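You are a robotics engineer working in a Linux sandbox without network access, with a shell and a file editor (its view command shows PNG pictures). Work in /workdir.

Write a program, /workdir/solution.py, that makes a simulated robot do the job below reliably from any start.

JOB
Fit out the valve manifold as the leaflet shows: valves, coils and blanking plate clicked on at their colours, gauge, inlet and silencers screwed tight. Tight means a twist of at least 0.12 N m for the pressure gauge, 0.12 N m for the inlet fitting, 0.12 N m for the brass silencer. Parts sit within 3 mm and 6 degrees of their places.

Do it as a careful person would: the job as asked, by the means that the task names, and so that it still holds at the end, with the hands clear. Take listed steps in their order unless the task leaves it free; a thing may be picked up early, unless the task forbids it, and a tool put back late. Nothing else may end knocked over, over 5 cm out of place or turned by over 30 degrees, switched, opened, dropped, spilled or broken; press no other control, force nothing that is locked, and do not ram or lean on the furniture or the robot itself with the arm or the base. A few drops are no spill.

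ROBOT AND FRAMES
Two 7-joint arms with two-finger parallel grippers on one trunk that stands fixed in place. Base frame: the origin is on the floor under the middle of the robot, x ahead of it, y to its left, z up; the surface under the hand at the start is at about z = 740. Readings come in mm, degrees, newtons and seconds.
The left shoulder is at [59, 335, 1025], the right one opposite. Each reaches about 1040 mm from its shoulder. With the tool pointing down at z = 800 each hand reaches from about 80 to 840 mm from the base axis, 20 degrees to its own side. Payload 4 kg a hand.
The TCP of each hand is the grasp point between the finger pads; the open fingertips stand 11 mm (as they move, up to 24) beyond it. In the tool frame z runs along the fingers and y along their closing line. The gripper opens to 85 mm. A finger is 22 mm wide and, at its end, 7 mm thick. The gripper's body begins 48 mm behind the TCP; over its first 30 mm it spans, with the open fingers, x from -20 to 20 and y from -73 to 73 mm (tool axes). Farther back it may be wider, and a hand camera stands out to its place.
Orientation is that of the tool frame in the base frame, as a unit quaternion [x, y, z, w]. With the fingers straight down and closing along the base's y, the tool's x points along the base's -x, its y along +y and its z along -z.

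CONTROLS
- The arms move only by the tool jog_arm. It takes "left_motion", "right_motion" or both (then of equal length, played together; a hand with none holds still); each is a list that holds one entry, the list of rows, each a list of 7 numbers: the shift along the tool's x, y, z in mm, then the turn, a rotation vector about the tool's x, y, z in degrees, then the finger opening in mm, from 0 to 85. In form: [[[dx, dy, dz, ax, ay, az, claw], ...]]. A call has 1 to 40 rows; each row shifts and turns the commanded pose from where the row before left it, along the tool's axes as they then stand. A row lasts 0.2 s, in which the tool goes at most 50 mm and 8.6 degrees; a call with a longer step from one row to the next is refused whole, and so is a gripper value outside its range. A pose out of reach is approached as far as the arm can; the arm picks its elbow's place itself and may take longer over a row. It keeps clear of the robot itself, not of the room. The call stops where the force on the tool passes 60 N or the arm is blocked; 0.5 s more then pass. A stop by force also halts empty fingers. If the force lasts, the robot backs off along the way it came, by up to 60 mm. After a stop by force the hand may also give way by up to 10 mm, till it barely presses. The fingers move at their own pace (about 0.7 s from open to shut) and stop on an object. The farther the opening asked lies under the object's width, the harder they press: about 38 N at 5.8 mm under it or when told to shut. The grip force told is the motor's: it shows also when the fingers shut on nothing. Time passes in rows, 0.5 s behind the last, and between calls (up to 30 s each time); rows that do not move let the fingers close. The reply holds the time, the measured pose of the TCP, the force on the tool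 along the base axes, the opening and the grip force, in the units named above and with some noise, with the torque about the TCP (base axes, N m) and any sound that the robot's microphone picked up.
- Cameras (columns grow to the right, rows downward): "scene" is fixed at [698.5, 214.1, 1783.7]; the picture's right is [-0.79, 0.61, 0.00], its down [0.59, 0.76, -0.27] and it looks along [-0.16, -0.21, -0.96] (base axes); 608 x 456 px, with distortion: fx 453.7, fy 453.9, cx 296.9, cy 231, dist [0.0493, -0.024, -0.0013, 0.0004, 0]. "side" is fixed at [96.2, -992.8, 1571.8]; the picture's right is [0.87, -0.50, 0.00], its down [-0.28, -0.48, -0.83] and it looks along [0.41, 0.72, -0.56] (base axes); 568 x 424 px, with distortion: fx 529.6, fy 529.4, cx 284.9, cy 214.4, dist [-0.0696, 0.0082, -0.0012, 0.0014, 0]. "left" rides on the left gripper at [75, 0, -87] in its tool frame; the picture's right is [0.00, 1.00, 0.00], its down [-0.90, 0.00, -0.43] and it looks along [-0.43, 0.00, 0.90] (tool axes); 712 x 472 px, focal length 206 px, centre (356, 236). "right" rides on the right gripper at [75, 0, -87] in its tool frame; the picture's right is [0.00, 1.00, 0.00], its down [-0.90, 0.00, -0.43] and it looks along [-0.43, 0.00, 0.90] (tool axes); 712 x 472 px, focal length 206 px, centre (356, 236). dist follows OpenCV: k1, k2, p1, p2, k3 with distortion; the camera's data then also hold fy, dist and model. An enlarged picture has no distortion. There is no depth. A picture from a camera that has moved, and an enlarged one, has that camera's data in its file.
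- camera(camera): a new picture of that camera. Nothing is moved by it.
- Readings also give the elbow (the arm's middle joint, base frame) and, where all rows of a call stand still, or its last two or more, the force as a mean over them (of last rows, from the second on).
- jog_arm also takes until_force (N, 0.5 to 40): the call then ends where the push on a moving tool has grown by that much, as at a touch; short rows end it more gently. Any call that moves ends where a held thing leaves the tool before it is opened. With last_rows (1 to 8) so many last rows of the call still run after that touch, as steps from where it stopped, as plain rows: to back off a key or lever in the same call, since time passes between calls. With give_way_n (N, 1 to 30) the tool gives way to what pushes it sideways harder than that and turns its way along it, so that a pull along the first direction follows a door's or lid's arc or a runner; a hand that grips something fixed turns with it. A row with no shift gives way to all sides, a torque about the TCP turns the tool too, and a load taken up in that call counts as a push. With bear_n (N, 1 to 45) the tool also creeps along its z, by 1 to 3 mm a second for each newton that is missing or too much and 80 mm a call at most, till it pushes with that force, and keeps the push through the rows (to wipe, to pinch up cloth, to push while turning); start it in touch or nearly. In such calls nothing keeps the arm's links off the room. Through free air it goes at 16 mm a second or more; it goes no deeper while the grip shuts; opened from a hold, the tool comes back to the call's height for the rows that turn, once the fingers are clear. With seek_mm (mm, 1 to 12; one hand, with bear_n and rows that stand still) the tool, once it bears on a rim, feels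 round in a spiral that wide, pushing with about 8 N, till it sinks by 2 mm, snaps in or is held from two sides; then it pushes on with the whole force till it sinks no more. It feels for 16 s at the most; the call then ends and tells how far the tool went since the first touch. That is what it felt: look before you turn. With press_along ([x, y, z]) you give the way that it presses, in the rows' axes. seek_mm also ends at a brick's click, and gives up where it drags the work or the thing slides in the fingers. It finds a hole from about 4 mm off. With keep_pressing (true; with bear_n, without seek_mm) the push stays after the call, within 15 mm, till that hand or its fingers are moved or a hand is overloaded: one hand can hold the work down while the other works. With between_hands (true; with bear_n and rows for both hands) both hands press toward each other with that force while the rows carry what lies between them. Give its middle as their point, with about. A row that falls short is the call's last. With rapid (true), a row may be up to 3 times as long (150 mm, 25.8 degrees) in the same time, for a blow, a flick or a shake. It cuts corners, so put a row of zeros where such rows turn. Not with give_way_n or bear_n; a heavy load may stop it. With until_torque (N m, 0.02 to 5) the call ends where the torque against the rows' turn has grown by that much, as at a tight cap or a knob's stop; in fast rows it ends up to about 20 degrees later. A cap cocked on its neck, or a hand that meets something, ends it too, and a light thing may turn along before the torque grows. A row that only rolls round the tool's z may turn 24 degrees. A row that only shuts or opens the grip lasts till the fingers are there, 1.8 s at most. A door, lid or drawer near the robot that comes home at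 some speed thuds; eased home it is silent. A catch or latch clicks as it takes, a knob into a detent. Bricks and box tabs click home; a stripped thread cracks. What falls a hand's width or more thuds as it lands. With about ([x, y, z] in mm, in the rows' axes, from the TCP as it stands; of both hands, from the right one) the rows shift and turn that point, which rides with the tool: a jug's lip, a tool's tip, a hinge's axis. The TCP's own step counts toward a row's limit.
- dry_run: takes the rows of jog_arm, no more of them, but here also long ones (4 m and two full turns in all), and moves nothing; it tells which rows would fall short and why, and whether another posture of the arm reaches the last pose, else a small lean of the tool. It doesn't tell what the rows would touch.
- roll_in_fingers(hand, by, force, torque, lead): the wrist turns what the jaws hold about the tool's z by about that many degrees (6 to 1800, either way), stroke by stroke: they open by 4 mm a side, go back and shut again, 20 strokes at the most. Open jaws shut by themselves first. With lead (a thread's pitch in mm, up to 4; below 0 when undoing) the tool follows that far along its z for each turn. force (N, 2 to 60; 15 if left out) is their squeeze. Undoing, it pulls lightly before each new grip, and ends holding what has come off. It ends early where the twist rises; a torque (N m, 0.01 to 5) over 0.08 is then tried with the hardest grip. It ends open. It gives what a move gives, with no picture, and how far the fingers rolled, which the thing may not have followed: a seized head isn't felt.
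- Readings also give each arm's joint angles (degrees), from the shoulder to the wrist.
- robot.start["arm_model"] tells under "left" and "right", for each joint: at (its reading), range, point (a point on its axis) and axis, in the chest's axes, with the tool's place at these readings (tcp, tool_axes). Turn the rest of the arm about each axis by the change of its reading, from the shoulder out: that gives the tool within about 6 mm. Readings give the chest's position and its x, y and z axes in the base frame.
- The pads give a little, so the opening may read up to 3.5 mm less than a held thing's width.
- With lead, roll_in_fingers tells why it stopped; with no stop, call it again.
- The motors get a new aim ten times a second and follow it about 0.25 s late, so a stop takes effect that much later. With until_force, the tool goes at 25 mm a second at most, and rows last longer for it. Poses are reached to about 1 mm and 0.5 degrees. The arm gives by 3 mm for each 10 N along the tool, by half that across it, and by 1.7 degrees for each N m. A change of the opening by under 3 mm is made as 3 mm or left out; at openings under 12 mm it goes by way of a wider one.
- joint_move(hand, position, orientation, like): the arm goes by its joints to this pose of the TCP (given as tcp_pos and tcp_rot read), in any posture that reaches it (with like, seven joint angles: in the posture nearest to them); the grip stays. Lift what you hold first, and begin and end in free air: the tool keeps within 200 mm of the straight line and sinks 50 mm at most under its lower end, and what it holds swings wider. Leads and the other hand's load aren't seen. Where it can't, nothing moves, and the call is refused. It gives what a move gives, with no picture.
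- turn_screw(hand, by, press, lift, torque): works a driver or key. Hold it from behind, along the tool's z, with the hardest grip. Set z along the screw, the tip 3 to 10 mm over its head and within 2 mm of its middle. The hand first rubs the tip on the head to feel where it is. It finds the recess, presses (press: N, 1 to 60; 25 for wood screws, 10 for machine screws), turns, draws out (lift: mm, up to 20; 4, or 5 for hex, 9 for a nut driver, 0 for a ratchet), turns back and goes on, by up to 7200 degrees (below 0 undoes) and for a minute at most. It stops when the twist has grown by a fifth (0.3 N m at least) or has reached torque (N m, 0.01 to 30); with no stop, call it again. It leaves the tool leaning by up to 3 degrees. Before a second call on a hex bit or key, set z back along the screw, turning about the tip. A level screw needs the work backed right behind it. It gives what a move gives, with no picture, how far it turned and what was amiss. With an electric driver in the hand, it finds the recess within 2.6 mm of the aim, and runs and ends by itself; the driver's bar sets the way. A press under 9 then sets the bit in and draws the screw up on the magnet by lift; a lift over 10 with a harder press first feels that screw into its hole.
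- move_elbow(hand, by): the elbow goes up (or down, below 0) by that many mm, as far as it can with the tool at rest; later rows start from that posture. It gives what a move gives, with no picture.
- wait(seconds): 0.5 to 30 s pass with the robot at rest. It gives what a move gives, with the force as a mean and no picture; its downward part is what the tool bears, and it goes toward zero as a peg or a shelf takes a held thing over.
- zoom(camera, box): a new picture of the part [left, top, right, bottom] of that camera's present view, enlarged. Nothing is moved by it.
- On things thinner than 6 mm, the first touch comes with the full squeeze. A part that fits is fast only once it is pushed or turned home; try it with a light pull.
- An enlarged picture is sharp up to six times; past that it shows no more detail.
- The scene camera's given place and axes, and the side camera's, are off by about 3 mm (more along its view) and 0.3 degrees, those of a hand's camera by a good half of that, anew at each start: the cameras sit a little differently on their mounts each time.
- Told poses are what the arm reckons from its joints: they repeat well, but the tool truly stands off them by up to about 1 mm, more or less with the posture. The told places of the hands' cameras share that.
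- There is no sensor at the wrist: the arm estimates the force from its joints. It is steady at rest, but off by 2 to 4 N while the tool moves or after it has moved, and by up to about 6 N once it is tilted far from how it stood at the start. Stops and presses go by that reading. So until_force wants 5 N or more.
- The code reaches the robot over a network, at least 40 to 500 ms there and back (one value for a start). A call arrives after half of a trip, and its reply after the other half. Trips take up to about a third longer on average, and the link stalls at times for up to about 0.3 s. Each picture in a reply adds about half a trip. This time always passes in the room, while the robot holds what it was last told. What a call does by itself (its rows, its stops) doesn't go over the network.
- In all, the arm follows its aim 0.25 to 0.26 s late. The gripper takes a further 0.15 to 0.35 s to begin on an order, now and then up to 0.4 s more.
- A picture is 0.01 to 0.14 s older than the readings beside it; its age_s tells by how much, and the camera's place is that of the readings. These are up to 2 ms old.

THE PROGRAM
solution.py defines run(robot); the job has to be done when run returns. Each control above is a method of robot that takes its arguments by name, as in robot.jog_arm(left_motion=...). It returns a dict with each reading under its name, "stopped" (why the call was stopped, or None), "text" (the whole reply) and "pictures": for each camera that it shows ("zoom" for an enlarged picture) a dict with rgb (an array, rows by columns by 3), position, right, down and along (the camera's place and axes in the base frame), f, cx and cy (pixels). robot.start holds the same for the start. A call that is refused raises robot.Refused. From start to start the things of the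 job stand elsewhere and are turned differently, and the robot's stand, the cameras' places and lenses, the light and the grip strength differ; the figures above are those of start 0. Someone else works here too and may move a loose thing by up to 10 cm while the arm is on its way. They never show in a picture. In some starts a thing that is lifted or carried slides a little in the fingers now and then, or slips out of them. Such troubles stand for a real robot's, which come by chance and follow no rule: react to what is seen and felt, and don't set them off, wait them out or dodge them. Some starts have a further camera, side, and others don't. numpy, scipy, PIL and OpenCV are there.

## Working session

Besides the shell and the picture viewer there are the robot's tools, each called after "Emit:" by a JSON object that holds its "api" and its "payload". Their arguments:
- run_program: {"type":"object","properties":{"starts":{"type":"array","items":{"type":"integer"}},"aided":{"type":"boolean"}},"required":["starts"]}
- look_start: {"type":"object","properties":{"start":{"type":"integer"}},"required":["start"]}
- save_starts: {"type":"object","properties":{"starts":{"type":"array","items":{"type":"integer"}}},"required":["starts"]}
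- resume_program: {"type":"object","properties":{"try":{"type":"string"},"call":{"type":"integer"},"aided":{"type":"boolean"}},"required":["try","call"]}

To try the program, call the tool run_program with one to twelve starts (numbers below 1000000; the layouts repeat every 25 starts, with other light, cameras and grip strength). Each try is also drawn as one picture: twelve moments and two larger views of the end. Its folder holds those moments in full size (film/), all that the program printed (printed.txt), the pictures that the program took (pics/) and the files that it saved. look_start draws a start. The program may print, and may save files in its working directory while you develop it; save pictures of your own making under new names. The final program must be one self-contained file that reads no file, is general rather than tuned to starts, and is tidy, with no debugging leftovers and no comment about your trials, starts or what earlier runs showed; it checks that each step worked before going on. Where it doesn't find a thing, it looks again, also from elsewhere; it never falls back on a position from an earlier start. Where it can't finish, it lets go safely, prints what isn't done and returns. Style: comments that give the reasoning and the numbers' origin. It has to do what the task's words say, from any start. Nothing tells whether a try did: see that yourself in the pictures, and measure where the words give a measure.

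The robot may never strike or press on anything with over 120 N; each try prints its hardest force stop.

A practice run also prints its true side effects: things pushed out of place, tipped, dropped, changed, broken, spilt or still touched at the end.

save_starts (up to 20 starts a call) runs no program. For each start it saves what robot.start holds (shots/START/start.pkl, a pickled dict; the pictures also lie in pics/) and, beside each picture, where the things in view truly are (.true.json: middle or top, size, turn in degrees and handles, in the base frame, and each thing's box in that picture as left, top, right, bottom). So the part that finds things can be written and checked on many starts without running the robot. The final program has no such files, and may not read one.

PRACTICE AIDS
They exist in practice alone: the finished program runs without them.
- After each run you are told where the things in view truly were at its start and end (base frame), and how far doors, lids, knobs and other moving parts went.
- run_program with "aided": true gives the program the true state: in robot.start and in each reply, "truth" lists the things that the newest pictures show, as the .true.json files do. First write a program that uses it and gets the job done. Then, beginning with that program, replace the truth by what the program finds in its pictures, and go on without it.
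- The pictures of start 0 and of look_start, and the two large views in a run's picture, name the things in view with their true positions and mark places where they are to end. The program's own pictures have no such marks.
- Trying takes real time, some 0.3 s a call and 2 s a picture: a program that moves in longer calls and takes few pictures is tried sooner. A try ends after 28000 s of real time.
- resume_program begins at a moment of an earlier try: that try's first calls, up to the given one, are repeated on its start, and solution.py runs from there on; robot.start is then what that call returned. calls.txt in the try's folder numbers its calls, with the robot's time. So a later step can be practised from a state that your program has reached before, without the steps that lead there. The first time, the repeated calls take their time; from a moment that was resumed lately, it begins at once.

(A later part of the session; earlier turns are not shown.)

```bash
cd /workdir && sed -n 840,1240p solution.py
```

```text
# ------------------------------------------------------------------ choosing grasps

ROOMY, TIGHT = 16, 8        # by how much the fingers open wider than the part
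HOVER = 90                  # about how high over a grasp the hand crosses


def surface(box, spacing):
    grid = np.stack(np.meshgrid(*(np.linspace(low, high, int((high - low) / spacing) + 2)
                                  for low, high in box.T)), -1).reshape(-1, 3)
    return grid[(np.isclose(grid, box[0]) | np.isclose(grid, box[1])).any(1)]


@cache
def hand_points(width, slack):
    """Points on the fingers, close together, and on the rest of the hand, farther apart."""
    boxes = hand_boxes(width, min(width + slack, OPEN))
    fingers = [surface(box, 6) for box in boxes[:4]]
    rest = [surface(box, 18) for box in boxes[4:-1]] + [surface(boxes[-1], 60)]
    return np.float32(np.vstack(fingers)), np.float32(np.vstack(rest))


class Relief:
    """The height of whatever stands on the table, on a 1 mm grid."""
    CORNER, SIZE = np.array((100, -900)), (1000, 1800)

    def __init__(self, table, ground, bodies):
        self.table, self.bodies, self.grown = table, bodies, {}
        self.heights = np.float32(ground(np.indices(self.SIZE).transpose(1, 2, 0) + self.CORNER)).copy()
        solids = [apply(place, corners) for shape, place in bodies for _, corners in shape.solids]
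        for points in sorted(solids, key=lambda points: points[:, 2].max()):
            hull = cv2.convexHull(np.float32(points[:, 1::-1] - self.CORNER[::-1]))[:, 0]
            fill(self.heights, hull, float(points[:, 2].max()))
        self.room = cv2.distanceTransform(np.uint8(self.heights < table + 1), cv2.DIST_L2, 5)

    def cells(self, points):
        return tuple(np.clip(points[..., k] - np.float32(self.CORNER[k] - 0.5), 0, self.SIZE[k] - 1)
                     .astype(np.int32) for k in (0, 1))

    def at(self, points, margin=0):
        """The greatest height within `margin` of each point; the least, if that is negative."""
        if margin not in self.grown:
            kernel = cv2.getStructuringElement(cv2.MORPH_ELLIPSE, (2 * abs(margin) + 1,) * 2)
            self.grown[margin] = (cv2.dilate if margin > 0 else cv2.erode)(self.heights, kernel)
        return self.grown[margin][self.cells(points)]

    def landed(self, shape, place, eye):
        """The pose, slid along the line of sight to the nearest depth where it lies on something."""
        ray, steps = unit(apply(place, shape.middle) - eye), np.arange(-50.0, 50.0)
        points = apply(place, shape.points) + np.multiply.outer(steps, ray)[:, None]
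        sunk = (self.at(points, -2) > points[..., 2]).any(1)
        return shift(ray * min(steps[1:][sunk[1:] & ~sunk[:-1]] - 0.5, key=abs, default=0)) @ place

    def admits(self, tools, width, slack, barely=False):
        """Which poses the hand can come down to; nothing overhangs, so the way is free too."""
        fingers, rest = hand_points(width, slack)
        free = np.ones(len(tools), bool)
        # A plan keeps some room in hand; once the part is held and measured, less will do.
        checks = (((fingers, 1, -1), (rest, 4, 0)) if barely
                  else ((fingers, 4 if slack == ROOMY else 2, 0.8), (rest, 9, 4)))
        for points, margin, headroom in checks:
            for batch in np.array_split(np.nonzero(free)[0], len(tools) // 2000 + 1):
                some = np.float32(tools[batch])
                placed = (some[:, :3, :3] @ points.T + some[:, :3, 3:]).transpose(0, 2, 1)
                free[batch] = (placed[..., 2] > self.at(placed, margin) + headroom).all(1)
        return free

    def free_spots(self, radius):
        """Bare places in front of the robot where a part can be put down: right, middle, left."""
        spots = []
        for side in (-200, 0, 200):
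            grid = np.array(list(product(range(370, 540, 10), range(side - 90, side + 100, 10))))
            space = self.room[self.cells(grid)]
            best = np.argmax(np.minimum(space, 90) - 0.2 * norm(grid - (450, side), axis=1))
            if space[best] > radius + 10:
                spots.append(np.r_[grid[best], self.table])
        return spots


@cache
def grasps(shape):
    """Every way to hold the part: tool poses in its frame, their widths, and their costs."""
    found = []
    for grip in shape.grips:
        across, boxes = np.roll(grip.axis, 1), hand_boxes(grip.width, grip.width + ROOMY)
        for angle, side, (rank, depth), aside in product(
                np.arange(0, 360, 7.5), (1, -1), enumerate(grip.depths), grip.asides):
            y, z = side * grip.axis, turn(grip.axis * angle)[:3, :3] @ across
            tool = pose(np.c_[np.cross(y, z), y, z], grip.point) @ shift(aside, 0, depth - tip(grip.width))
            # No bit of the part may be where the fingers or the palm are.
            local = apply(inv(tool), shape.corners)
            if not any(((local > low + 0.5) & (local < high - 0.5)).all(1).any() for low, high in boxes):
                found.append((tool, grip.width, grip.cost + 0.05 * rank + 0.03 * abs(aside)))
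    return tuple(np.array(column) for column in zip(*found))


def lean_of(tools):
    """The sine of the fingers' angle from straight down."""
    return norm(tools[..., :2, 2], axis=-1)


def penalty(shunned, arm, tools):
    """What went wrong once is made dearer: the same arm within 25 mm and 30 degrees."""
    return sum(0.7 * ((norm(tools[..., :3, 3] - tool[:3, 3], axis=-1) < 25)
                      & (np.einsum("...ij,ij", tools[..., :3, :3], tool[:3, :3]) > 2.7))
               for other, tool in shunned if other is arm)


@dataclass
class Step:
    """One pick and place."""
    arm: Arm
    tool: np.ndarray        # where the tool takes the part
    held: np.ndarray        # the part's pose in the tool frame
    width: float
    slack: float
    target: np.ndarray      # where the part is put
    final: bool             # whether that is its seat


class Planner:
    """Finds the cheapest chain of picks that brings a part from where it lies to its goal.

    A grasp that is free at two poses of the part links them. Each pick costs 1, and awkward or
    cramped ones more; free spots on the table serve to turn the part or to change hands.
    """

    def __init__(self, arms, relief, shape, goal, shunned, aside=False):
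        self.arms, self.relief, self.shape, self.shunned = arms, relief, shape, shunned
        self.aside = aside          # whether the first pick has to end on a free spot
        self.tools, self.widths, self.own_cost = grasps(shape)
        self.goals = self.alike(goal, ROUND if shape.sides > 1 else 1)
        # The last pick decides how true the part goes in: it should be a firm and upright one,
        # with the camera on the upper side: from below it would see the seat only edge on.
        tools = self.goals[:, None] @ self.tools
        view = 0.15 * lean_of(tools) + 1.8 * np.maximum(-tools[..., 2, 0], 0)
        self.finish = self.costs(self.goals) + self.own_cost + view[:, None]
        self.stages = self.detour = None

    @staticmethod
    def alike(place, count):
        return np.array([place @ turn(Z * 360 * k / count) for k in range(count)])

    def costs(self, places):
        """The cost of each grasp by each arm with the part at each place; endless if not free."""
        costs = np.full((len(places), len(self.arms), len(self.tools)), np.inf, np.float32)
        ups = np.einsum("pi,gij->pgj", places[:, 2, :3], self.tools[:, :3, :3])
        # The jaws close about level, and past 55 degrees of lean the hand meets the table.
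        sound = (abs(ups[..., 1]) < 0.35) & (ups[..., 2] < -0.57)
        for width in np.unique(self.widths):
            place, grasp = np.nonzero(sound & (self.widths == width))
            tools = places[place] @ self.tools[grasp]
            cost = np.array([arm.strain(shift(0, 0, HOVER) @ tools) + arm.strain(tools) / 2
                             + penalty(self.shunned, arm, tools) for arm in self.arms])
            cost += 2 * abs(tools[:, 2, 1]) + 0.12 * lean_of(tools)
            for slack, price in ((TIGHT, np.inf), (ROOMY, 0.25)):
                left = np.nonzero(np.isfinite(cost.min(0)))[0]
                cost[:, left[~self.relief.admits(tools[left], width, slack)]] += price
            costs[place, :, grasp] = cost.T
        return costs

    def plan_detours(self):
        rests = self.shape.rests[:len(self.shape.steady)]
        self.stages = np.array([shift(spot) @ turn(Z * yaw) @ rest for spot, rest, yaw in product(
            self.relief.free_spots(self.shape.radius), rests, range(0, 360, 30))]).reshape(-1, 4, 4)
        costs = self.costs(self.stages)
        way = norm(self.stages[:, :3, 3] - self.goals[0, :3, 3], axis=1) / 3000
        onward = self.finish.min(0)
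        for _ in range(2):
            worth = 1 + way + (costs + self.own_cost + onward).min((1, 2))
            self.detour = costs + worth[:, None, None]
            onward = np.minimum(onward, self.detour.min(0, initial=np.inf))

    def first_step(self, place, like=None):
        """The first pick of the best chain, or None; `like` is a step to keep to if about as good."""
        places = self.alike(place, self.shape.sides)
        costs = self.costs(places) + self.own_cost
        if like:
            tools = places[:, None] @ self.tools
            near = np.einsum("pgij,ij->pg", tools[..., :3, :3], like.tool[:3, :3]) > 2.9
            costs[:, self.arms.index(like.arm)] -= 0.3 * near
        onward = direct = self.finish.min(0) + (np.inf if self.aside else 0)
        if (costs + direct).min() > 1 and self.stages is None:
            self.plan_detours()
        if self.stages is not None:
            onward = np.minimum(direct, self.detour.min(0, initial=np.inf))
        if not np.isfinite((costs + onward).min()):
            return None
        variant, arm, grasp = np.unravel_index(np.argmin(costs + onward), costs.shape)
        final = direct[arm, grasp] <= onward[arm, grasp]
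        targets, prices = (self.goals, self.finish) if final else (self.stages, self.detour)
        tool, width = places[variant] @ self.tools[grasp], self.widths[grasp]
        slack = ROOMY if self.relief.admits(tool[None], width, ROOMY)[0] else TIGHT
        return Step(self.arms[arm], tool, inv(self.tools[grasp]), width, slack,
                    targets[np.argmin(prices[:, arm, grasp])], final)


def plan_shove(arms, around, including, shape, place, shunned):
    """A straight push with shut fingers that takes a wedged part into the open: arm, from, to.

    `around` is the relief without the part, `including` the one with it.
    """
    points, middle = apply(place, shape.points), apply(place, shape.middle)
    bottom, top = points[:, 2].min(), points[:, 2].max()
    options = []
    for heading in range(0, 360, 15):
        frame = shift(*middle[:2], bottom) @ turn(Z * heading)
        way = frame[:3, 0]
        # The part itself must be free to go that way; a little scraping is allowed for.
        swept = points + np.multiply.outer((15, 30, 45), way)[:, None]
        scraping = np.mean(around.at(swept) > swept[..., 2] + 2)
        if scraping > 0.05:
            continue
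        room = min(around.room[around.cells(middle + 45 * way)], shape.radius + 25)
        # Tool poses about the fingertips; far out, the hand has to lean.
        hands = [(lean, turn(-Y * lean) @ turn(Z * (heading + roll)) @ DOWN @ shift(0, 0, -tip(0)))
                 for lean in (0, 25) for roll in range(0, 360, 90)]
        for back, aside, height in product(range(20, 60, 8), (0, 8, -8, 16, -16),
                                           np.arange(4, top - bottom - 4, 5)):
            start, end = (shift(apply(frame, (x, aside, height))) for x in (-back, 12))
            price = 600 * scraping - room + abs(aside) + height / 2 + back / 20
            options += [(price + lean / 5, start @ hand, end @ hand) for lean, hand in hands]
    if options:
        prices, starts, ends = map(np.array, zip(*options))
        prices = np.array([prices + 30 * (arm.strain(starts) + arm.strain(ends)
                                          + penalty(shunned, arm, starts)) for arm in arms])
        for barely in (False, True):
            costs = prices.copy()
            for relief, t in ((including, 0), *((around, t) for t in (0.25, 0.5, 0.75, 1))):
                left = np.nonzero(np.isfinite(costs.min(0)))[0]
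                tools = starts[left] * (1 - t) + ends[left] * t
                costs[:, left[~relief.admits(tools, 0, 0, barely)]] = np.inf
            if np.isfinite(costs.min()):
                arm, best = np.unravel_index(np.argmin(costs), costs.shape)
                return arms[arm], starts[best], ends[best]
    raise Impasse("there is no room to take it")


# ------------------------------------------------------------------ the job

TIGHTENING = 0.3            # N m: well over the 0.12 asked, as the arm's torque reading is rough
PITCH = 1.337               # of the G1/4 threads; 4 mm of it are left when a stud stands in its port
CLICK_FORCE = 40            # push fits take up to 30 N, and the force reading is a few N off
TRIES = 14                  # picks, fastenings and setbacks for one part
# Where the TCP goes to look over the table, as (x, y towards the arm's own side).
LOOKOUTS = ((590, 260), (470, 150), (620, 430), (680, 130), (450, 430))
# Where to search, in the manifold's frame: farther out the table ends, or other jobs' things lie.
AREA = ((-380, -570), (330, 570))


@dataclass(eq=False)
class Part:
    name: str
    shape: Shape
    seat: tuple             # where its foot ends, in the manifold's frame
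    entry: float            # how far above that it first meets the manifold or stem
    proud: float            # how far above that it stands before it is fastened
    spanner: tuple = None   # for a screw: the fingertips' height on it, and its width there
    thumb: tuple = None     # for a push fit: where the fingertips press, the jaws' axis and opening
    base: "Part" = None     # what it sits on, if not on the manifold
    place: np.ndarray = None
    turned: float = 0.0     # how far it has been screwed in
    clicked: bool = False
    misses: int = 0         # how often it would not fasten since it was put in
    fast: bool = False
    shunned: list = field(default_factory=list)     # (arm, tool pose) of tries that went wrong

    @contextmanager
    def risking(self, arm, tool):
        """Remember this pose if what is done there goes wrong, so as to try another one."""
        try:
            yield
        except Setback:
            self.shunned.append((arm, tool))
            raise


def parts_in_order():
    """The leaflet's steps: silencers, inlet, gauge, valves, blanking plate, coils."""
    def screw(name, shape, port, spanner):
        return Part(name, shape, (*PORTS[port], DECK - 9), 9, 4, spanner=spanner)

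    colours = ("red", "yellow", "green")
    # The fingertips straddle a valve's two ports, and the stem that shows through a coil.
    valves = [Part(f"{colour} valve", valve(colour), (0, STATIONS[colour], DECK), 8, 1,
                   thumb=((-10, 0, 30), Y, 13)) for colour in colours]
    coils = [Part(f"{colour} coil", coil(colour), (17, STATIONS[colour], DECK + 30), 28, 1,
                  thumb=((0, 0, 26), X, 15), base=base) for colour, base in zip(colours, valves)]
    plate = Part("blanking plate", PLATE, (0, STATIONS["black"], DECK), 8, 1, thumb=((-5, 0, 16), X, 13))
    return [screw("rear silencer", SILENCER, "rear", (13, 21)),
            screw("front silencer", SILENCER, "front", (13, 21)),
            screw("inlet fitting", INLET, "inlet", (14, 22)),
            screw("pressure gauge", GAUGE, "gauge", (24, 40)), *valves, plate, *coils]


class Job:
    def __init__(self, robot):
        self.arms = [Arm(robot, "left"), Arm(robot, "right")]
        self.parts = parts_in_order()
        self.table = 740.0          # as told; measured once the manifold is found
        self.manifold = np.eye(4)
        self.leaflet = NO_LEAFLET
        self.fixtures = []          # (shape, pose) of what is fixed to the table
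        self.perches = []           # where a part's foot can be: in a hole or on a stem

    # ---- what is where

    def known(self, without=None):
        return [(part.shape, part.place) for part in self.parts
                if part is not without and part.place is not None]

    def seat(self, part):
        return self.manifold @ shift(part.seat)

    def goal(self, part):
        """Where the part stands in its seat before it is fastened."""
        return shift(0, 0, part.proud) @ self.seat(part)

    def seated(self, part):
        """Whether the part stands in its seat, fastened or not."""
        if part.place is None:
            return False
        error = inv(self.seat(part)) @ part.place
        square = error[2, 2] if part.shape.sides > 1 else min(error[0, 0], error[2, 2])
        return (norm(error[:2, 3]) < 4.5 and -3 < error[2, 3] < part.proud + 3
                and square > np.cos(np.radians(6)))

    def ready(self, part):
        """Whether to fasten it; what has failed at that twice is taken out and put in anew."""
        # Not so a coil: pulling it would pull its valve off.
        return self.seated(part) and (part.misses < 2 or part.base is not None)

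    def ground(self, points):
        """The height of the table, or of the leaflet: it leans back by more than 1 in 3."""
        local = (points[..., :2] - self.manifold[:2, 3]) @ self.manifold[:2, :2]
        foot, right, left = self.leaflet
        beside = np.maximum(np.maximum(right - local[..., 1], local[..., 1] - left) - 50, 0)
        return self.table + np.clip(3 * (local[..., 0] - foot + 3) - 10 * beside, 0, 300)

    def floor(self, points):
        """How low the hand and its load may be on their way: over a valve stem, mounted or not."""
        tops = [apply(place, shape.corners)[:, 2].max() for shape, place in self.known()]
        return np.maximum(max([self.table + 58, *tops]), self.ground(points)) + 15

    def relief(self, without=None):
        return Relief(self.table, self.ground, self.fixtures + self.known(without))

    def levels_under(self, picture, pixel, relief):
        """The usual heights for a thing seen at that pixel to stand at, and those after a fall."""
        usual = [self.table]
        for shape, place in self.fixtures:
            size = shape.solids[0][1].max(0)
            spot = apply(inv(place), picture.on_level(pixel, self.table + size[2] + 15))
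            if (abs(spot[:2]) < size[:2] + 5).all():
                usual.append(self.table + size[2])
        usual += [perch[2] for perch in self.perches
                  if norm(picture.on_level(pixel, perch[2] + 20)[:2] - perch[:2]) < 15]
        odd = [level for level in self.table + np.array((8, 20, 36, 48, 58))
               if relief.at(picture.on_level(pixel, level + 12), 30) > level - 2]
        return usual, odd

    def recognise(self, arm, shape, near, part=None):
        """Take a close picture round that point; give the shape as found there."""
        picture = arm.picture(ball(near, shape.radius + 14))
        if not picture.shows(near):
            return NOT_FOUND
        covers = [arm.body(), *((other.shape, other.place) for other in self.parts
                                if part and other.base is part and self.seated(other))]
        relief = self.relief(part)
        levels = self.levels_under(picture, picture.project(near), relief)
        found = locate(picture, shape, near, relief, levels, covers, part and part.place)
        # What is mostly behind a finger has too little outline left to be judged by.
        pixels = picture.project(apply(found.place, shape.corners))
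        hidden = np.mean(sample(picture.paint([arm.body()]), pixels[None]) > 0)
        return found if found.quality > 0.38 and found.score > 1.0 and hidden < 0.5 else NOT_FOUND

    def on_stem(self, arms, part):
        """A coil's pose if it is on its stem, where only its outline sets it off from the valve."""
        if part.base and self.seated(part.base):
            middle = apply(self.goal(part), part.shape.middle)
            for arm in arms:
                picture = arm.picture(ball(middle, 32))
                place, quality = fit(picture, part.shape, self.goal(part), (5, 5, 0.5, 0, 0, 0), [arm.body()])
                # The coil shows over a third of the outline, the bare valve under a fifth.
                if quality > 0.28 and picture.shows(ball(middle, 13)).all():
                    return place
        return None

    def spot(self, views, shape, part=None):
        """Find the shape in wide pictures, and make sure of it in a close one."""
        candidates, relief = [], self.relief(part)
        for arm, picture in views:
            gains = evidence(picture, [*relief.bodies, arm.body()])
            pixels = blobs(picture, gains[INDEX[shape.key]], 10, 60)
            points = picture.on_level(pixels, self.table + 10)
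            local = apply(inv(self.manifold), points)[:, :2]
            # The leaflet pictures the same parts, so it is left out too.
            ours = ((local > AREA[0]) & (local < AREA[1])).all(1) & (self.ground(points) < self.table + 20)
            for pixel in pixels[ours][:6]:
                usual, odd = self.levels_under(picture, pixel, relief)
                for level in usual + odd[-1:]:
                    guesses = resting_guesses(picture, gains, shape, pixel, level, shape.radius * 0.8)
```

```bash
cd /workdir && sed -n 1240,1650p solution.py
```

```text
                    guesses = resting_guesses(picture, gains, shape, pixel, level, shape.radius * 0.8)
                    candidates.append((*guesses[0], arm))
        tried, best = [], NOT_FOUND
        for score, place, arm in sorted(candidates, key=lambda candidate: -candidate[0]):
            middle = apply(place, shape.middle)
            # Another thing of the same colour can score up to 1.35, so a weak find isn't the end.
            if score < 300 or len(tried) == 3 or best.score > 1.45:
                break
            if not any(other is arm and norm(middle - point) < 15 for other, point in tried):
                tried.append((arm, middle))
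                best = max(best, self.recognise(arm, shape, middle, part), key=lambda found: found.score)
        return best.place

    def lookouts(self):
        """A wide picture from each hand, from one pair of places after the other."""
        for x, y in LOOKOUTS:
            for arm in self.arms:
                self.stand(arm, X * x + arm.outward * y + Z * (self.table + 380))
            for arm in self.arms:
                if not arm.calibrated:
                    arm.calibrate()
            yield [(arm, arm.picture()) for arm in self.arms]

    def find_fixtures(self):
        for views in self.lookouts():
            score, self.manifold = max((find_manifold(picture, self.table) for _, picture in views),
                                       key=lambda found: found[0])
            if score > 0.3 and all(arm.calibrated for arm in self.arms):
                break
        if score <= 0.3:
            raise Setback("the manifold is not in sight")
        self.fixtures = [(MANIFOLD, self.manifold)]
        self.leaflet = find_leaflet([picture for _, picture in views], self.manifold)
        holder = self.spot(views, HOLDER)
        # Each hand measures its end of the manifold from close by.
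        close = []
        for arm in self.arms:
            end = apply(self.manifold, arm.outward * 70)
            self.use(arm)
            self.stand(arm, end - X * 30 + Z * 160)
            picture = arm.picture(end + np.c_[oblong(110, 260), np.full(8, DECK)])
            place, quality = fit(picture, MANIFOLD, self.manifold, (4, 4, 4, 0, 0, 1), [arm.body()])
            if quality > 0.5:
                close.append(place)
        if close:
            close = np.array(close)
            self.manifold = shift(close[:, :3, 3].mean(0)) @ turn(turn_of(close).mean(0))
        self.table = self.manifold[2, 3]
        self.fixtures = [(MANIFOLD, self.manifold)]
        self.perches = [self.goal(part)[:3, 3] for part in self.parts if part.shape.sides > 1]
        if holder is not None:
            holder[2, 3] = self.table
            self.fixtures.append((HOLDER, holder))
            self.perches += [apply(holder, (*at, 7)) for at in HOLDER_HOLES]

    def survey(self):
        """Find all loose parts anew, looking again from elsewhere while any is missing."""
        loose = [part for part in self.parts if not self.seated(part)]
        # The known, the big and the gaudy first: once placed, they don't mislead the search for the rest.
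        missing = sorted(loose, key=lambda part: (
            part.place is None, part.shape.key in ("black", "blue"), -part.shape.radius))
        for views in self.lookouts():
            for part in missing:
                place = self.on_stem(self.arms, part) if part.place is None else None
                part.place = self.spot(views, part.shape, part) if place is None else place
            missing = [part for part in missing if part.place is None]
            if not missing:
                break
        # The silencers are alike: the one nearer to the rear port goes there.
        rear, front = self.parts[:2]
        if rear in loose and front in loose:
            rear.place, front.place = sorted((rear.place, front.place), key=lambda place: (
                np.inf if place is None else gap(place, self.seat(rear))[0]))

    def look_at(self, arm, part):
        """Measure the part from where the hand hovers; it may have been moved meanwhile."""
        arm.grip(OPEN)
        place = self.on_stem([arm], part) if self.seated(part) else None
        if place is None:
            place = self.recognise(arm, part.shape, apply(part.place, part.shape.middle), part).place
        part.place = place
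        if place is None:
            raise Setback("it is no longer where it was")

    def look_in_hand(self, part, step, also=()):
        """Measure how the part sits in the fingers now; give the picture."""
        arm, shape = step.arm, part.shape
        if arm.width < step.width - 6:
            raise Setback("it slipped out of the fingers")
        expected = arm.pose @ step.held
        corners = apply(expected, shape.middle + (shape.corners - shape.middle) * 1.5)
        picture = arm.picture(np.vstack([corners, *also]))
        best = fit_held(picture, shape, arm.pose, step.held, [arm.body()])
        if best.quality < 0.28:
            raise Setback("it doesn't sit in the fingers as it should")
        if shape is PLATE and step.final and gap(
                by_label(picture, best.place, [arm.body()], best.place), best.place)[1] > 90:
            raise Setback("it is the wrong way round")
        step.held = inv(arm.pose) @ best.place
        return picture

    # ---- moving

    def stand(self, arm, place, splay=18):
        """Bring the empty hand there, pointing down and turned by `splay` off the wrist's limit."""
        away = place - arm.shoulder
        heading = np.degrees(np.arctan2(away[1], away[0])) + splay * arm.outward[1]
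        # A place too far out for that is reached with the fingers leaning outward.
        target = min((shift(place) @ turn(Z * heading) @ turn(-Y * lean) @ DOWN for lean in (0, 15, 30)),
                     key=lambda tool: np.isinf(arm.strain(tool)))
        if gap(arm.pose, target)[0] > 3:
            arm.travel(target, self.floor)
        arm.grip(OPEN)

    def park(self, arm):
        self.stand(arm, X * 400 + arm.outward * 480 + Z * (self.table + 320), splay=70)

    def use(self, arm):
        for other in self.arms:
            if other is not arm:
                self.park(other)

    def approach(self, arm, tool, opening):
        """Lower the empty fingers to that pose."""
        arm.claw = min(opening, OPEN)
        arm.travel(tool, self.floor)
        if arm.feel_down(tool) > 3:
            raise Setback("the fingers met something on the way down")
        arm.settle(tool, within=0.8)

    def carry(self, part, aside=False):
        """Take the part one step on: to its seat, or to a spot from where that can be done."""
        relief = self.relief(part)
        planner = Planner(self.arms, relief, part.shape, self.goal(part), part.shunned, aside)
        if np.isinf(planner.finish.min()):
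            part.place = None       # so that all is looked over before the next try
            raise Impasse("something lies too near its seat")
        step = planner.first_step(part.place)
        if step is None:
            # From afar it may only seem wedged.
            arm = min(self.arms, key=lambda arm: norm(arm.shoulder - part.place[:3, 3]))
            self.use(arm)
            self.stand(arm, apply(part.place, part.shape.middle) + Z * HOVER)
            self.look_at(arm, part)
            step = planner.first_step(part.place)
        # The last look should be from right over the grasp, as the camera's errors are least there.
        for _ in range(3):
            if step is None:
                break
            with part.risking(step.arm, step.tool):
                self.use(step.arm)
                step.arm.travel(step.tool, self.floor)
                self.look_at(step.arm, part)
            if self.ready(part):
                return
            looked, step = step, planner.first_step(part.place, like=step)
            if step and step.arm is looked.arm and np.less(gap(looked.tool, step.tool), (15, 25)).all():
                break
        if step is None:
            (self.shove if aside else self.make_room)(part)
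            return
        part.place, part.turned, part.clicked, part.misses = None, 0.0, False, 0
        with part.risking(step.arm, step.tool):
            self.pick(step)
        with part.risking(step.arm, step.target @ inv(step.held)):
            try:
                (self.insert if step.final else self.put_down)(part, step, relief)
            except Setback:
                self.let_go(step, relief)
                raise

    def make_room(self, part):
        """Put aside a loose neighbour that leaves no room for a finger, or else shove the part."""
        def distance(other):
            return cdist(*(apply(some.place, some.shape.points)[:, :2] for some in (part, other))).min()

        nearest = min((other for other in self.parts if other is not part and other.place is not None
                       and not self.seated(other)), key=distance, default=None)
        if nearest and distance(nearest) < 22:
            try:
                self.carry(nearest, aside=True)
            finally:
                part.place = None       # either may lie elsewhere than thought: all is looked over
        else:
            self.shove(part)

    def shove(self, part):
        arm, start, end = plan_shove(self.arms, self.relief(part), self.relief(), part.shape,
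                                     part.place, part.shunned)
        part.shunned.append((arm, start))
        self.use(arm)
        arm.travel(start, self.floor)
        part.place = None
        self.approach(arm, start, 3)
        arm.follow([end], pace=5, until_force=10)
        arm.nudge(unit((start - end)[:3, 3]) * 3)

    def pick(self, step):
        arm = step.arm
        self.use(arm)
        self.approach(arm, step.tool, step.width + step.slack)
        arm.grip(0)
        # The pads give up to 3.5 mm, and a hexagon may roll from its corners onto its flats.
        if not step.width - 6 < arm.width < step.width + 2.5:
            arm.grip(step.width + step.slack)
            raise Setback("the fingers did not close on it")

    @staticmethod
    def tool_for(part, step, target):
        """The tool pose that brings the held part to the target; a round one turns least."""
        place = step.arm.pose @ step.held
        if part.shape.sides > 1:
            target = pose((swing(place[:3, 2], target[:3, 2]) @ place)[:3, :3], target[:3, 3])
        return target @ inv(step.held)

    def fly(self, part, step):
        step.arm.travel(step.target @ inv(step.held), self.floor, apply(step.held, part.shape.corners))

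    @staticmethod
    def release(step, relief):
        arm = step.arm
        roomy = relief.admits(shift(0, 0, 2) @ arm.pose[None], step.width, ROOMY)[0]
        arm.grip(step.width + (ROOMY if roomy else TIGHT))
        arm.nudge(Z * 45, pace=15)

    def put_down(self, part, step, relief):
        arm = step.arm
        self.fly(part, step)
        self.look_in_hand(part, step)
        # If it has slid up in the fingers, they meet the table first and it drops the rest.
        tools = np.array([shift(0, 0, lift) for lift in range(8)]) @ self.tool_for(part, step, step.target)
        free = relief.admits(tools, step.width, TIGHT, barely=True)
        if not free.any():
            raise Setback("held like this it can't be laid down")
        tool = tools[np.argmax(free)]
        arm.follow([shift(0, 0, arm.pose[2, 3] - tool[2, 3]) @ tool])
        if arm.feel_down(shift(0, 0, 0.3) @ tool) > 4:
            raise Setback("something is on the spot where it was to be put")
        place = arm.pose @ step.held
        self.release(step, relief)
        levelled = swing(place[:3, :3] @ step.target[2, :3], Z) @ place
        part.place = pose(levelled[:3, :3], (*place[:2, 3], step.target[2, 3]))

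    def insert(self, part, step, relief):
        arm = step.arm
        base = part.base or Part("manifold", MANIFOLD, (0, 0, 0), 0, 0)
        self.fly(part, step)
        seat, arm.clicked = self.seat(part), False
        for _ in range(3):
            if arm.feel_down(shift(0, 0, part.entry + 22) @ self.tool_for(part, step, seat)) > 3:
                raise Setback("something is over its seat")
            # Part and seat are measured in one picture, so the arm's own errors drop out.
            around = seat[:3, 3] + np.c_[oblong(*((80, 30) if part.base else (100, 90))), np.zeros(8)]
            picture = self.look_in_hand(part, step, [around])
            covers = [arm.body(), (part.shape, arm.pose @ step.held), *self.known(base)]
            found, quality = fit(picture, base.shape, self.seat(base), (1.5, 1.5, 1, 0, 0, 0.2), covers,
                                 reach=3)
            if quality > 0.28:
                seat = found @ shift(np.subtract(part.seat, base.seat))
            tool = self.tool_for(part, step, seat)
            # A coil is led 10 mm on and slides the rest: held, it could lever its valve off.
            end = shift(0, 0, max(part.proud, part.entry - 10)) @ tool
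            if not relief.admits(end[None], step.width, TIGHT, barely=True)[0]:
                raise Setback("held like this it can't be put in")
            arm.settle(shift(0, 0, part.entry + 2.5) @ tool)
            depth = arm.pose[2, 3] - end[2, 3]
            # 14 N slide a part down a chamfer, but not through the fingers.
            if arm.press(14, depth + 0.5) > depth - 2.5 or arm.clicked:
                break
            arm.nudge(Z * (tool[2, 3] + part.entry + 24 - arm.pose[2, 3]), pace=10)
        else:
            raise Setback("it doesn't go in")
        self.release(step, relief)
        part.clicked = arm.clicked
        part.place = pose((tool @ step.held)[:3, :3], self.goal(part)[:3, 3])

    def let_go(self, step, relief):
        """Set whatever the hand holds down on a bare spot, as it is, and draw back."""
        arm = step.arm
        if arm.claw == 0 and arm.width > 5:
            # How the part hangs is not known, so all within 45 mm of the fingertips is kept clear.
            load = ball(Z * tip(arm.width), 45)
            # The nearest spot comes first, unless the trouble was right there.
            for spot in sorted(relief.free_spots(45),
                               key=lambda spot: (norm((spot - arm.pose[:3, 3])[:2]) - 60) % 2000):
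                with suppress(Setback):
                    arm.travel(pose(arm.pose[:3, :3], spot + Z * 25), self.floor, load)
                    break
            arm.feel_down(shift(0, 0, self.table + 15 - arm.pose[2, 3]) @ arm.pose)
            arm.nudge(Z * 1.5)
        arm.grip(max(arm.width, step.width) + ROOMY)
        arm.nudge(Z * 45, pace=15)

    # ---- fastening

    def fastening_pose(self, part, arms):
        """The easiest arm and upright tool pose for screwing or pressing the seated part."""
        place = part.place
        if part.spanner:
            point, opening, axis, turns = Z * part.spanner[0], part.spanner[1], Y, range(0, 360, 60)
            frame = swing(place[:3, 2], Z) @ place
        else:
            (point, axis, opening), turns, frame = part.thumb, (0, 180), self.manifold
        tools = [pose(frame[:3, :3], place[:3, 3]) @ shift(point) @ turn(Z * angle)
                 @ pose(np.c_[np.cross(axis, -Z), axis, -Z]) @ shift(0, 0, -tip(opening)) for angle in turns]

        def cost(option):
            arm, tool = option
            distance, angle = gap(arm.pose, tool)
            return arm.strain(tool) + penalty(part.shunned, arm, tool) + distance / 3000 + angle / 1000

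        return min(product(arms, tools), key=cost)

    def fasten(self, part):
        """Look at the part from above, then screw it tight or press it home."""
        arm, tool = self.fastening_pose(part, self.arms)
        with part.risking(arm, tool):
            self.use(arm)
            arm.travel(tool, self.floor)
            self.look_at(arm, part)
            if not self.seated(part):
                raise Setback("it is not in its seat")
            # The manifold's measure and this one are about equally good.
            part.place[:3, 3] = (part.place[:3, 3] + self.goal(part)[:3, 3]) / 2
            part.misses += 1
            (self.screw if part.spanner else self.click)(part, *self.fastening_pose(part, [arm]))
        part.place = pose(part.place[:3, :3], self.seat(part)[:3, 3])
        part.fast, part.misses = True, 0

    def screw(self, part, arm, tool):
        def roll(by, **options):
            reply = arm.call("roll_in_fingers", hand=arm.side, by=by, force=15,
                             lead=PITCH * float(np.sign(by)), **options)
            part.turned += np.sign(by) * abs(reply["fingers rolled"])
            return reply["stopped"]

        self.approach(arm, tool, part.spanner[1] + 12)
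        # A call ends after some strokes without a stop; the thread takes three turns.
        for by in (1800, 1800, 720):
            if stopped := roll(by, torque=TIGHTENING):
                break
        tight = "torque asked" in str(stopped)
        jammed = tight and part.turned * PITCH / 360 < part.proud - 1.5
        if jammed:
            roll(-int(part.turned) - 90)
            part.turned = 0.0
            arm.grip(part.spanner[1] + 12)
        arm.nudge(Z * 45, pace=15)
        if jammed or not tight:
            raise Setback("it jammed before it was down" if jammed else "it did not come tight")

    def click(self, part, arm, tool):
        arm.clicked = False
        self.approach(arm, shift(0, 0, 4) @ tool, part.thumb[2])
        arm.press(CLICK_FORCE, 10)
        part.clicked |= arm.clicked
        arm.nudge(Z * 45, pace=15)
        if not part.clicked:
            raise Setback("it did not click")

    # ---- the whole

    def advance(self, part):
        """Do the next thing that the part needs."""
        if part.place is None:
            self.survey()
        if part.place is None:
            raise Impasse("it is nowhere in sight")
        if self.ready(part):
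            self.fasten(part)
            print(f"{part.name}: done")
        else:
            self.carry(part)

    def heed_pops(self):
        """A pop is a push fit coming loose. Which one isn't known, so all are pressed again."""
        for arm in self.arms:
            if arm.popped:
                print("Something popped loose.")
                arm.popped = False
                for part in self.parts:
                    part.fast &= part.thumb is None

    def work(self):
        self.find_fixtures()
        # A second round takes up what was left over, as the table is emptier by then.
        for _ in range(2):
            tries = Counter()
            while due := [part for part in self.parts if not part.fast and tries[part] < TRIES
                          and (part.base is None or part.base.fast)]:
                part = due[0]
                try:
                    self.advance(part)
                    tries[part] += 1
                except Setback as setback:
                    print(f"{part.name}: {setback}")
                    tries[part] += setback.tries
                self.heed_pops()


def run(robot):
    job = Job(robot)
    try:
        job.work()
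    except Setback as setback:
        print(f"Stopped: {setback}")
    for arm in job.arms:
        with suppress(Setback):
            job.park(arm)
    missing = [part.name for part in job.parts if not part.fast]
    print("Not done: " + ", ".join(missing) if missing else "The manifold is fitted out.")
```

Emit:
{"api": "run_program", "payload": {"starts": [13,14,15,16,17,18], "aided": false}}

```text
start 13: the program ran to its end; ended at 1572 s after 770 calls; force stops 0; side effects: none; picture: runs/029_start13/film.png
truly, at the start (base frame, mm): inlet fitting middle [456.0, 190.0, 751.0], turned 99.0 degrees; pressure gauge middle [717.0, 475.0, 759.0], turned 166.0 degrees; brass silencer middle [447.0, 522.0, 750.0], turned -34.0 degrees; brass silencer middle [419.0, 384.0, 750.0], turned -44.0 degrees; red valve middle [689.0, 221.0, 751.0], turned -40.0 degrees; yellow valve middle [686.0, 0.0, 769.0], turned -117.0 degrees; green valve middle [714.0, 329.0, 751.0], turned -60.0 degrees; blanking plate middle [695.0, 104.0, 748.0], turned 105.0 degrees; red coil middle [617.0, -164.0, 753.0], turned -134.0 degrees; yellow coil middle [473.0, -3.0, 753.0], turned 153.0 degrees; green coil middle [704.0, -114.0, 753.0], turned 138.0 degrees; leaflet middle [886.0, 80.0, 873.0], turned -90.0 degrees
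truly, at the end (base frame, mm): inlet fitting middle [567.0, 235.0, 776.0], turned 90.0 degrees; pressure gauge middle [567.0, 175.0, 779.0], turned 79.0 degrees; brass silencer middle [541.0, -68.0, 781.0], turned 150.0 degrees; brass silencer middle [593.0, -68.0, 781.0], turned 74.0 degrees; red valve middle [567.0, 110.0, 797.0], turned -90.0 degrees; yellow valve middle [567.0, 70.0, 797.0], turned -90.0 degrees; green valve middle [567.0, 30.0, 797.0], turned -90.0 degrees; blanking plate middle [567.0, -10.0, 776.0], turned -90.0 degrees; red coil middle [584.0, 110.0, 811.0], turned 16.0 degrees; yellow coil middle [584.0, 70.0, 811.0], turned 90.0 degrees; green coil middle [584.0, 30.0, 811.0], turned -108.0 degrees; green gear shaft middle [547.0, -667.0, 788.0], turned -90.0 degrees; rod end middle [497.0, 665.0, 748.0], turned -90.0 degrees; rod end middle [567.0, 665.0, 748.0], turned -90.0 degrees; red gear shaft middle [547.0, -743.0, 788.0], turned -90.0 degrees; blue cap middle [497.0, 740.0, 745.0], turned -90.0 degrees
rear silencer: the left arm can't reach the pose
rear silencer: the left arm can't reach the pose
rear silencer: the left arm can't reach the pose
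rear silencer: done
front silencer: it slipped out of the fingers
front silencer: the left arm can't reach the pose
front silencer: the left arm can't reach the pose
front silencer: the left arm can't reach the pose
front silencer: done
inlet fitting: done
pressure gauge: done
red valve: the left arm can't reach the pose
red valve: done
yellow valve: done
green valve: the left arm can't reach the pose
green valve: done
blanking plate: the left arm can't reach the pose
blanking plate: the left arm can't reach the pose
blanking plate: the left arm can't reach the pose
blanking plate: the left arm can't reach the pose
blanking plate: done
red coil: done
yellow coil: the left arm can't reach the pose
yellow coil: the left arm can't reach the pose
yellow coil: the left arm can't reach the pose
yellow coil: the left arm can't reach the pose
yellow coil: the left arm can't reach the pose
yellow coil: done
green coil: done
The manifold is fitted out.

start 14: the program ran to its end; ended at 1195 s after 495 calls; force stops 0; side effects: none; picture: runs/029_start14/film.png
truly, at the start (base frame, mm): inlet fitting middle [431.0, 81.0, 751.0], turned 25.0 degrees; pressure gauge middle [616.0, 365.0, 759.0], turned 37.0 degrees; brass silencer middle [414.0, 271.0, 750.0], turned 58.0 degrees; brass silencer middle [476.0, 180.0, 750.0], turned 151.0 degrees; red valve middle [760.0, 21.0, 751.0], turned -149.0 degrees; yellow valve middle [714.0, -102.0, 769.0], turned -89.0 degrees; green valve middle [769.0, 189.0, 751.0], turned -111.0 degrees; blanking plate middle [747.0, -53.0, 748.0], turned -92.0 degrees; red coil middle [705.0, -162.0, 753.0], turned -174.0 degrees; yellow coil middle [478.0, -54.0, 753.0], turned 6.0 degrees; green coil middle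 [473.0, -125.0, 753.0], turned -21.0 degrees; rod end middle [547.0, 565.0, 748.0], turned -90.0 degrees; rod end middle [617.0, 565.0, 748.0], turned -90.0 degrees
truly, at the end (base frame, mm): inlet fitting middle [617.0, 135.0, 776.0], turned 75.0 degrees; pressure gauge middle [617.0, 75.0, 779.0], turned 40.0 degrees; brass silencer middle [591.0, -168.0, 781.0], turned 75.0 degrees; brass silencer middle [643.0, -168.0, 781.0], turned 40.0 degrees; red valve middle [617.0, 10.0, 797.0], turned -90.0 degrees; yellow valve middle [617.0, -30.0, 797.0], turned -90.0 degrees; green valve middle [617.0, -70.0, 797.0], turned -90.0 degrees; blanking plate middle [617.0, -110.0, 776.0], turned -90.0 degrees; red coil middle [634.0, 10.0, 811.0], turned -93.0 degrees; yellow coil middle [634.0, -30.0, 811.0], turned 20.0 degrees; green coil middle [634.0, -70.0, 811.0], turned 6.0 degrees; rod end middle [547.0, 565.0, 748.0], turned -90.0 degrees; blue cap middle [547.0, 640.0, 745.0], turned -90.0 degrees; rod end middle [617.0, 565.0, 748.0], turned -90.0 degrees; blue cap middle [627.0, 640.0, 745.0], turned -90.0 degrees; rod end middle [687.0, 565.0, 748.0], turned -90.0 degrees
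rear silencer: done
front silencer: done
inlet fitting: done
pressure gauge: done
red valve: done
yellow valve: done
green valve: done
blanking plate: done
red coil: done
yellow coil: done
green coil: done
The manifold is fitted out.

start 15: the program ran to its end; ended at 1229 s after 529 calls; force stops 0; side effects: none; picture: runs/029_start15/film.png
truly, at the start (base frame, mm): inlet fitting middle [376.0, -8.0, 751.0], turned 65.0 degrees; pressure gauge middle [582.0, 310.0, 766.0], turned -90.0 degrees; brass silencer middle [350.0, 144.0, 750.0], turned 96.0 degrees; brass silencer middle [473.0, 182.0, 750.0], turned 72.0 degrees; red valve middle [663.0, 13.0, 751.0], turned -57.0 degrees; yellow valve middle [674.0, -250.0, 751.0], turned -108.0 degrees; green valve middle [694.0, 116.0, 751.0], turned -102.0 degrees; blanking plate middle [688.0, -81.0, 748.0], turned -89.0 degrees; red coil middle [537.0, -284.0, 753.0], turned -133.0 degrees; yellow coil middle [450.0, -152.0, 753.0], turned -86.0 degrees; green coil middle [403.0, -380.0, 753.0], turned 118.0 degrees; leaflet middle [867.0, -33.0, 873.0], turned -89.0 degrees
truly, at the end (base frame, mm): inlet fitting middle [567.0, 135.0, 776.0], turned 75.0 degrees; pressure gauge middle [567.0, 75.0, 779.0], turned -89.0 degrees; brass silencer middle [541.0, -168.0, 781.0], turned 75.0 degrees; brass silencer middle [593.0, -168.0, 781.0], turned 75.0 degrees; red valve middle [567.0, 10.0, 797.0], turned -90.0 degrees; yellow valve middle [567.0, -30.0, 797.0], turned -90.0 degrees; green valve middle [567.0, -70.0, 797.0], turned -90.0 degrees; blanking plate middle [567.0, -110.0, 776.0], turned -90.0 degrees; red coil middle [584.0, 10.0, 811.0], turned 131.0 degrees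; yellow coil middle [584.0, -30.0, 811.0], turned -133.0 degrees; green coil middle [584.0, -70.0, 811.0], turned 105.0 degrees; rod end middle [497.0, 565.0, 748.0], turned -90.0 degrees; rod end middle [567.0, 565.0, 748.0], turned -90.0 degrees; blue cap middle [497.0, 640.0, 745.0], turned -90.0 degrees; blue cap middle [577.0, 640.0, 745.0], turned -90.0 degrees; rod end middle [637.0, 565.0, 748.0], turned -90.0 degrees
rear silencer: done
front silencer: done
inlet fitting: done
pressure gauge: done
red valve: done
yellow valve: it slipped out of the fingers
yellow valve: done
green valve: done
blanking plate: done
red coil: done
yellow coil: done
green coil: it slipped out of the fingers
green coil: done
The manifold is fitted out.

start 16: the program ran to its end; ended at 1364 s after 591 calls; force stops 0; side effects: none; picture: runs/029_start16/film.png
truly, at the start (base frame, mm): inlet fitting middle [420.0, 285.0, 751.0], turned 124.0 degrees; pressure gauge middle [564.0, 335.0, 759.0], turned -130.0 degrees; brass silencer middle [320.0, 178.0, 750.0], turned -4.0 degrees; brass silencer middle [516.0, 163.0, 750.0], turned 109.0 degrees; red valve middle [696.0, -6.0, 769.0], turned -75.0 degrees; yellow valve middle [673.0, -194.0, 751.0], turned 124.0 degrees; green valve middle [704.0, 104.0, 751.0], turned -28.0 degrees; blanking plate middle [675.0, -82.0, 748.0], turned -46.0 degrees; red coil middle [530.0, -328.0, 753.0], turned -32.0 degrees; yellow coil middle [375.0, -258.0, 753.0], turned -55.0 degrees; green coil middle [490.0, -418.0, 753.0], turned 88.0 degrees
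truly, at the end (base frame, mm): inlet fitting middle [567.0, 85.0, 776.0], turned 60.0 degrees; pressure gauge middle [567.0, 25.0, 779.0], turned -68.0 degrees; brass silencer middle [541.0, -218.0, 781.0], turned 58.0 degrees; brass silencer middle [593.0, -218.0, 781.0], turned -15.0 degrees; red valve middle [567.0, -40.0, 797.0], turned -90.0 degrees; yellow valve middle [567.0, -80.0, 797.0], turned -90.0 degrees; green valve middle [567.0, -120.0, 797.0], turned -90.0 degrees; blanking plate middle [567.0, -160.0, 776.0], turned -90.0 degrees; red coil middle [584.0, -40.0, 811.0], turned -145.0 degrees; yellow coil middle [584.0, -80.0, 811.0], turned -71.0 degrees; green coil middle [584.0, -120.0, 811.0], turned 30.0 degrees; rod end middle [497.0, 515.0, 748.0], turned -90.0 degrees; blue cap middle [497.0, 590.0, 745.0], turned -90.0 degrees; rod end middle [567.0, 515.0, 748.0], turned -90.0 degrees; blue cap middle [577.0, 590.0, 745.0], turned -90.0 degrees; rod end middle [637.0, 515.0, 748.0], turned -90.0 degrees
rear silencer: done
front silencer: done
inlet fitting: done
pressure gauge: done
red valve: done
yellow valve: done
green valve: it slipped out of the fingers
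green valve: it slipped out of the fingers
green valve: done
blanking plate: done
red coil: done
yellow coil: done
green coil: done
The manifold is fitted out.

start 17: the program ran to its end; ended at 1475 s after 548 calls; force stops 0; side effects: none; picture: runs/029_start17/film.png
truly, at the start (base frame, mm): inlet fitting middle [498.0, 129.0, 751.0], turned -88.0 degrees; pressure gauge middle [574.0, 468.0, 756.0], turned 119.0 degrees; brass silencer middle [466.0, 423.0, 750.0], turned -38.0 degrees; brass silencer middle [462.0, 276.0, 750.0], turned -2.0 degrees; red valve middle [651.0, 154.0, 751.0], turned -172.0 degrees; yellow valve middle [690.0, -89.0, 751.0], turned -18.0 degrees; green valve middle [710.0, 179.0, 751.0], turned 103.0 degrees; blanking plate middle [691.0, 63.0, 748.0], turned -78.0 degrees; red coil middle [571.0, -217.0, 753.0], turned 164.0 degrees; yellow coil middle [460.0, 3.0, 753.0], turned 167.0 degrees; green coil middle [477.0, -79.0, 753.0], turned 136.0 degrees; rod end middle [567.0, 665.0, 748.0], turned -90.0 degrees; rod end middle [497.0, 665.0, 748.0], turned -90.0 degrees; rod end middle [637.0, 665.0, 748.0], turned -90.0 degrees; blue cap middle [577.0, 740.0, 745.0], turned -90.0 degrees; blue cap middle [497.0, 740.0, 745.0], turned -90.0 degrees
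truly, at the end (base frame, mm): inlet fitting middle [567.0, 235.0, 776.0], turned -75.0 degrees; pressure gauge middle [567.0, 175.0, 779.0], turned -48.0 degrees; brass silencer middle [541.0, -68.0, 781.0], turned -75.0 degrees; brass silencer middle [593.0, -68.0, 781.0], turned 73.0 degrees; red valve middle [567.0, 110.0, 797.0], turned -90.0 degrees; yellow valve middle [567.0, 70.0, 797.0], turned -90.0 degrees; green valve middle [567.0, 30.0, 797.0], turned -90.0 degrees; blanking plate middle [567.0, -10.0, 776.0], turned -90.0 degrees; red coil middle [584.0, 110.0, 811.0], turned 149.0 degrees; yellow coil middle [584.0, 70.0, 811.0], turned -33.0 degrees; green coil middle [584.0, 30.0, 811.0], turned 120.0 degrees; green gear shaft middle [547.0, -667.0, 788.0], turned -90.0 degrees; rod end middle [497.0, 665.0, 748.0], turned -90.0 degrees; rod end middle [567.0, 665.0, 748.0], turned -90.0 degrees; red gear shaft middle [547.0, -743.0, 788.0], turned -90.0 degrees; blue cap middle [497.0, 740.0, 745.0], turned -90.0 degrees
rear silencer: done
front silencer: done
inlet fitting: done
pressure gauge: done
red valve: done
yellow valve: done
green valve: done
blanking plate: done
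red coil: done
yellow coil: done
green coil: done
The manifold is fitted out.

start 18: the program ran to its end; ended at 1193 s after 483 calls; force stops 0; side effects: none; picture: runs/029_start18/film.png
truly, at the start (base frame, mm): inlet fitting middle [493.0, 308.0, 751.0], turned -168.0 degrees; pressure gauge middle [603.0, 340.0, 759.0], turned -92.0 degrees; brass silencer middle [410.0, 136.0, 750.0], turned -33.0 degrees; brass silencer middle [449.0, 199.0, 750.0], turned -103.0 degrees; red valve middle [687.0, -62.0, 769.0], turned -73.0 degrees; yellow valve middle [648.0, -218.0, 751.0], turned 163.0 degrees; green valve middle [655.0, 62.0, 751.0], turned 165.0 degrees; blanking plate middle [689.0, -137.0, 748.0], turned -91.0 degrees; red coil middle [497.0, -368.0, 753.0], turned 153.0 degrees; yellow coil middle [412.0, -345.0, 753.0], turned -57.0 degrees; green coil middle [395.0, -463.0, 753.0], turned 88.0 degrees; leaflet middle [843.0, -128.0, 873.0], turned -91.0 degrees; rod end middle [567.0, 465.0, 748.0], turned -90.0 degrees; rod end middle [497.0, 465.0, 748.0], turned -90.0 degrees; rod end middle [637.0, 465.0, 748.0], turned -90.0 degrees
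truly, at the end (base frame, mm): inlet fitting middle [567.0, 35.0, 776.0], turned -60.0 degrees; pressure gauge middle [567.0, -25.0, 779.0], turned 146.0 degrees; brass silencer middle [593.0, -268.0, 781.0], turned -73.0 degrees; brass silencer middle [541.0, -268.0, 781.0], turned 75.0 degrees; red valve middle [567.0, -90.0, 797.0], turned -90.0 degrees; yellow valve middle [567.0, -130.0, 797.0], turned -90.0 degrees; green valve middle [567.0, -170.0, 797.0], turned -90.0 degrees; blanking plate middle [567.0, -210.0, 776.0], turned -90.0 degrees; red coil middle [584.0, -90.0, 811.0], turned 30.0 degrees; yellow coil middle [584.0, -130.0, 811.0], turned -92.0 degrees; green coil middle [584.0, -170.0, 811.0], turned 74.0 degrees; rod end middle [497.0, 465.0, 748.0], turned -90.0 degrees; blue cap middle [497.0, 540.0, 745.0], turned -90.0 degrees; rod end middle [567.0, 465.0, 748.0], turned -90.0 degrees; blue cap middle [577.0, 540.0, 745.0], turned -90.0 degrees; rod end middle [637.0, 465.0, 748.0], turned -90.0 degrees
rear silencer: done
front silencer: done
inlet fitting: done
pressure gauge: done
red valve: done
yellow valve: done
green valve: done
blanking plate: done
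red coil: done
yellow coil: done
green coil: done
The manifold is fitted out.
```

```bash
cd /workdir && ls runs/029_start13 && head -80 runs/029_start13/calls.txt | cut -c1-200
```

```text
calls.txt
film
film.png
pics
printed.txt
solution.py
1 1.5 s jog_arm
2 4.1 s move_elbow
3 4.3 s dry_run
4 6.3 s jog_arm
5 6.5 s dry_run
6 8.9 s jog_arm
7 9.2 s zoom
8 9.7 s zoom
9 10.3 s zoom
10 10.8 s zoom
11 11.3 s zoom
12 11.8 s zoom
13 15.3 s zoom
14 16.6 s dry_run
15 20.1 s jog_arm
16 20.3 s dry_run
17 22.6 s jog_arm
18 22.9 s zoom
19 23.6 s dry_run
20 27.7 s jog_arm
21 27.9 s dry_run
22 32.6 s jog_arm
23 32.9 s zoom
24 33.4 s dry_run
25 36.9 s jog_arm
26 37.1 s dry_run
27 39.8 s jog_arm
28 40.0 s zoom
29 40.6 s zoom
30 51.5 s zoom
31 67.6 s zoom
32 78.2 s zoom
33 80.6 s zoom
34 82.2 s zoom
35 83.7 s zoom
36 85.1 s zoom
37 86.6 s zoom
38 89.3 s zoom
39 91.5 s zoom
40 93.0 s zoom
41 95.1 s dry_run
42 98.6 s jog_arm
43 98.8 s dry_run
44 103.6 s jog_arm
45 103.8 s zoom
46 104.8 s dry_run
47 106.7 s jog_arm
48 106.9 s zoom
49 107.9 s dry_run
50 110.0 s jog_arm
51 114.0 s jog_arm
52 115.3 s jog_arm
53 115.5 s dry_run
54 122.1 s jog_arm
55 123.4 s jog_arm
56 125.3 s jog_arm
57 125.5 s zoom
58 127.5 s jog_arm
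59 128.8 s jog_arm
60 129.9 s jog_arm
61 131.0 s jog_arm
62 132.2 s jog_arm
63 133.3 s jog_arm
64 134.4 s jog_arm
65 135.7 s jog_arm
66 137.5 s jog_arm
67 138.4 s jog_arm
68 141.5 s move_elbow
69 141.7 s dry_run
70 142.0 s dry_run
71 142.2 s dry_run
72 142.4 s dry_run
73 143.3 s jog_arm
74 144.5 s move_elbow
75 144.7 s dry_run
76 144.9 s dry_run
77 145.2 s dry_run
78 145.4 s dry_run
79 145.6 s dry_run
80 145.8 s dry_run
```

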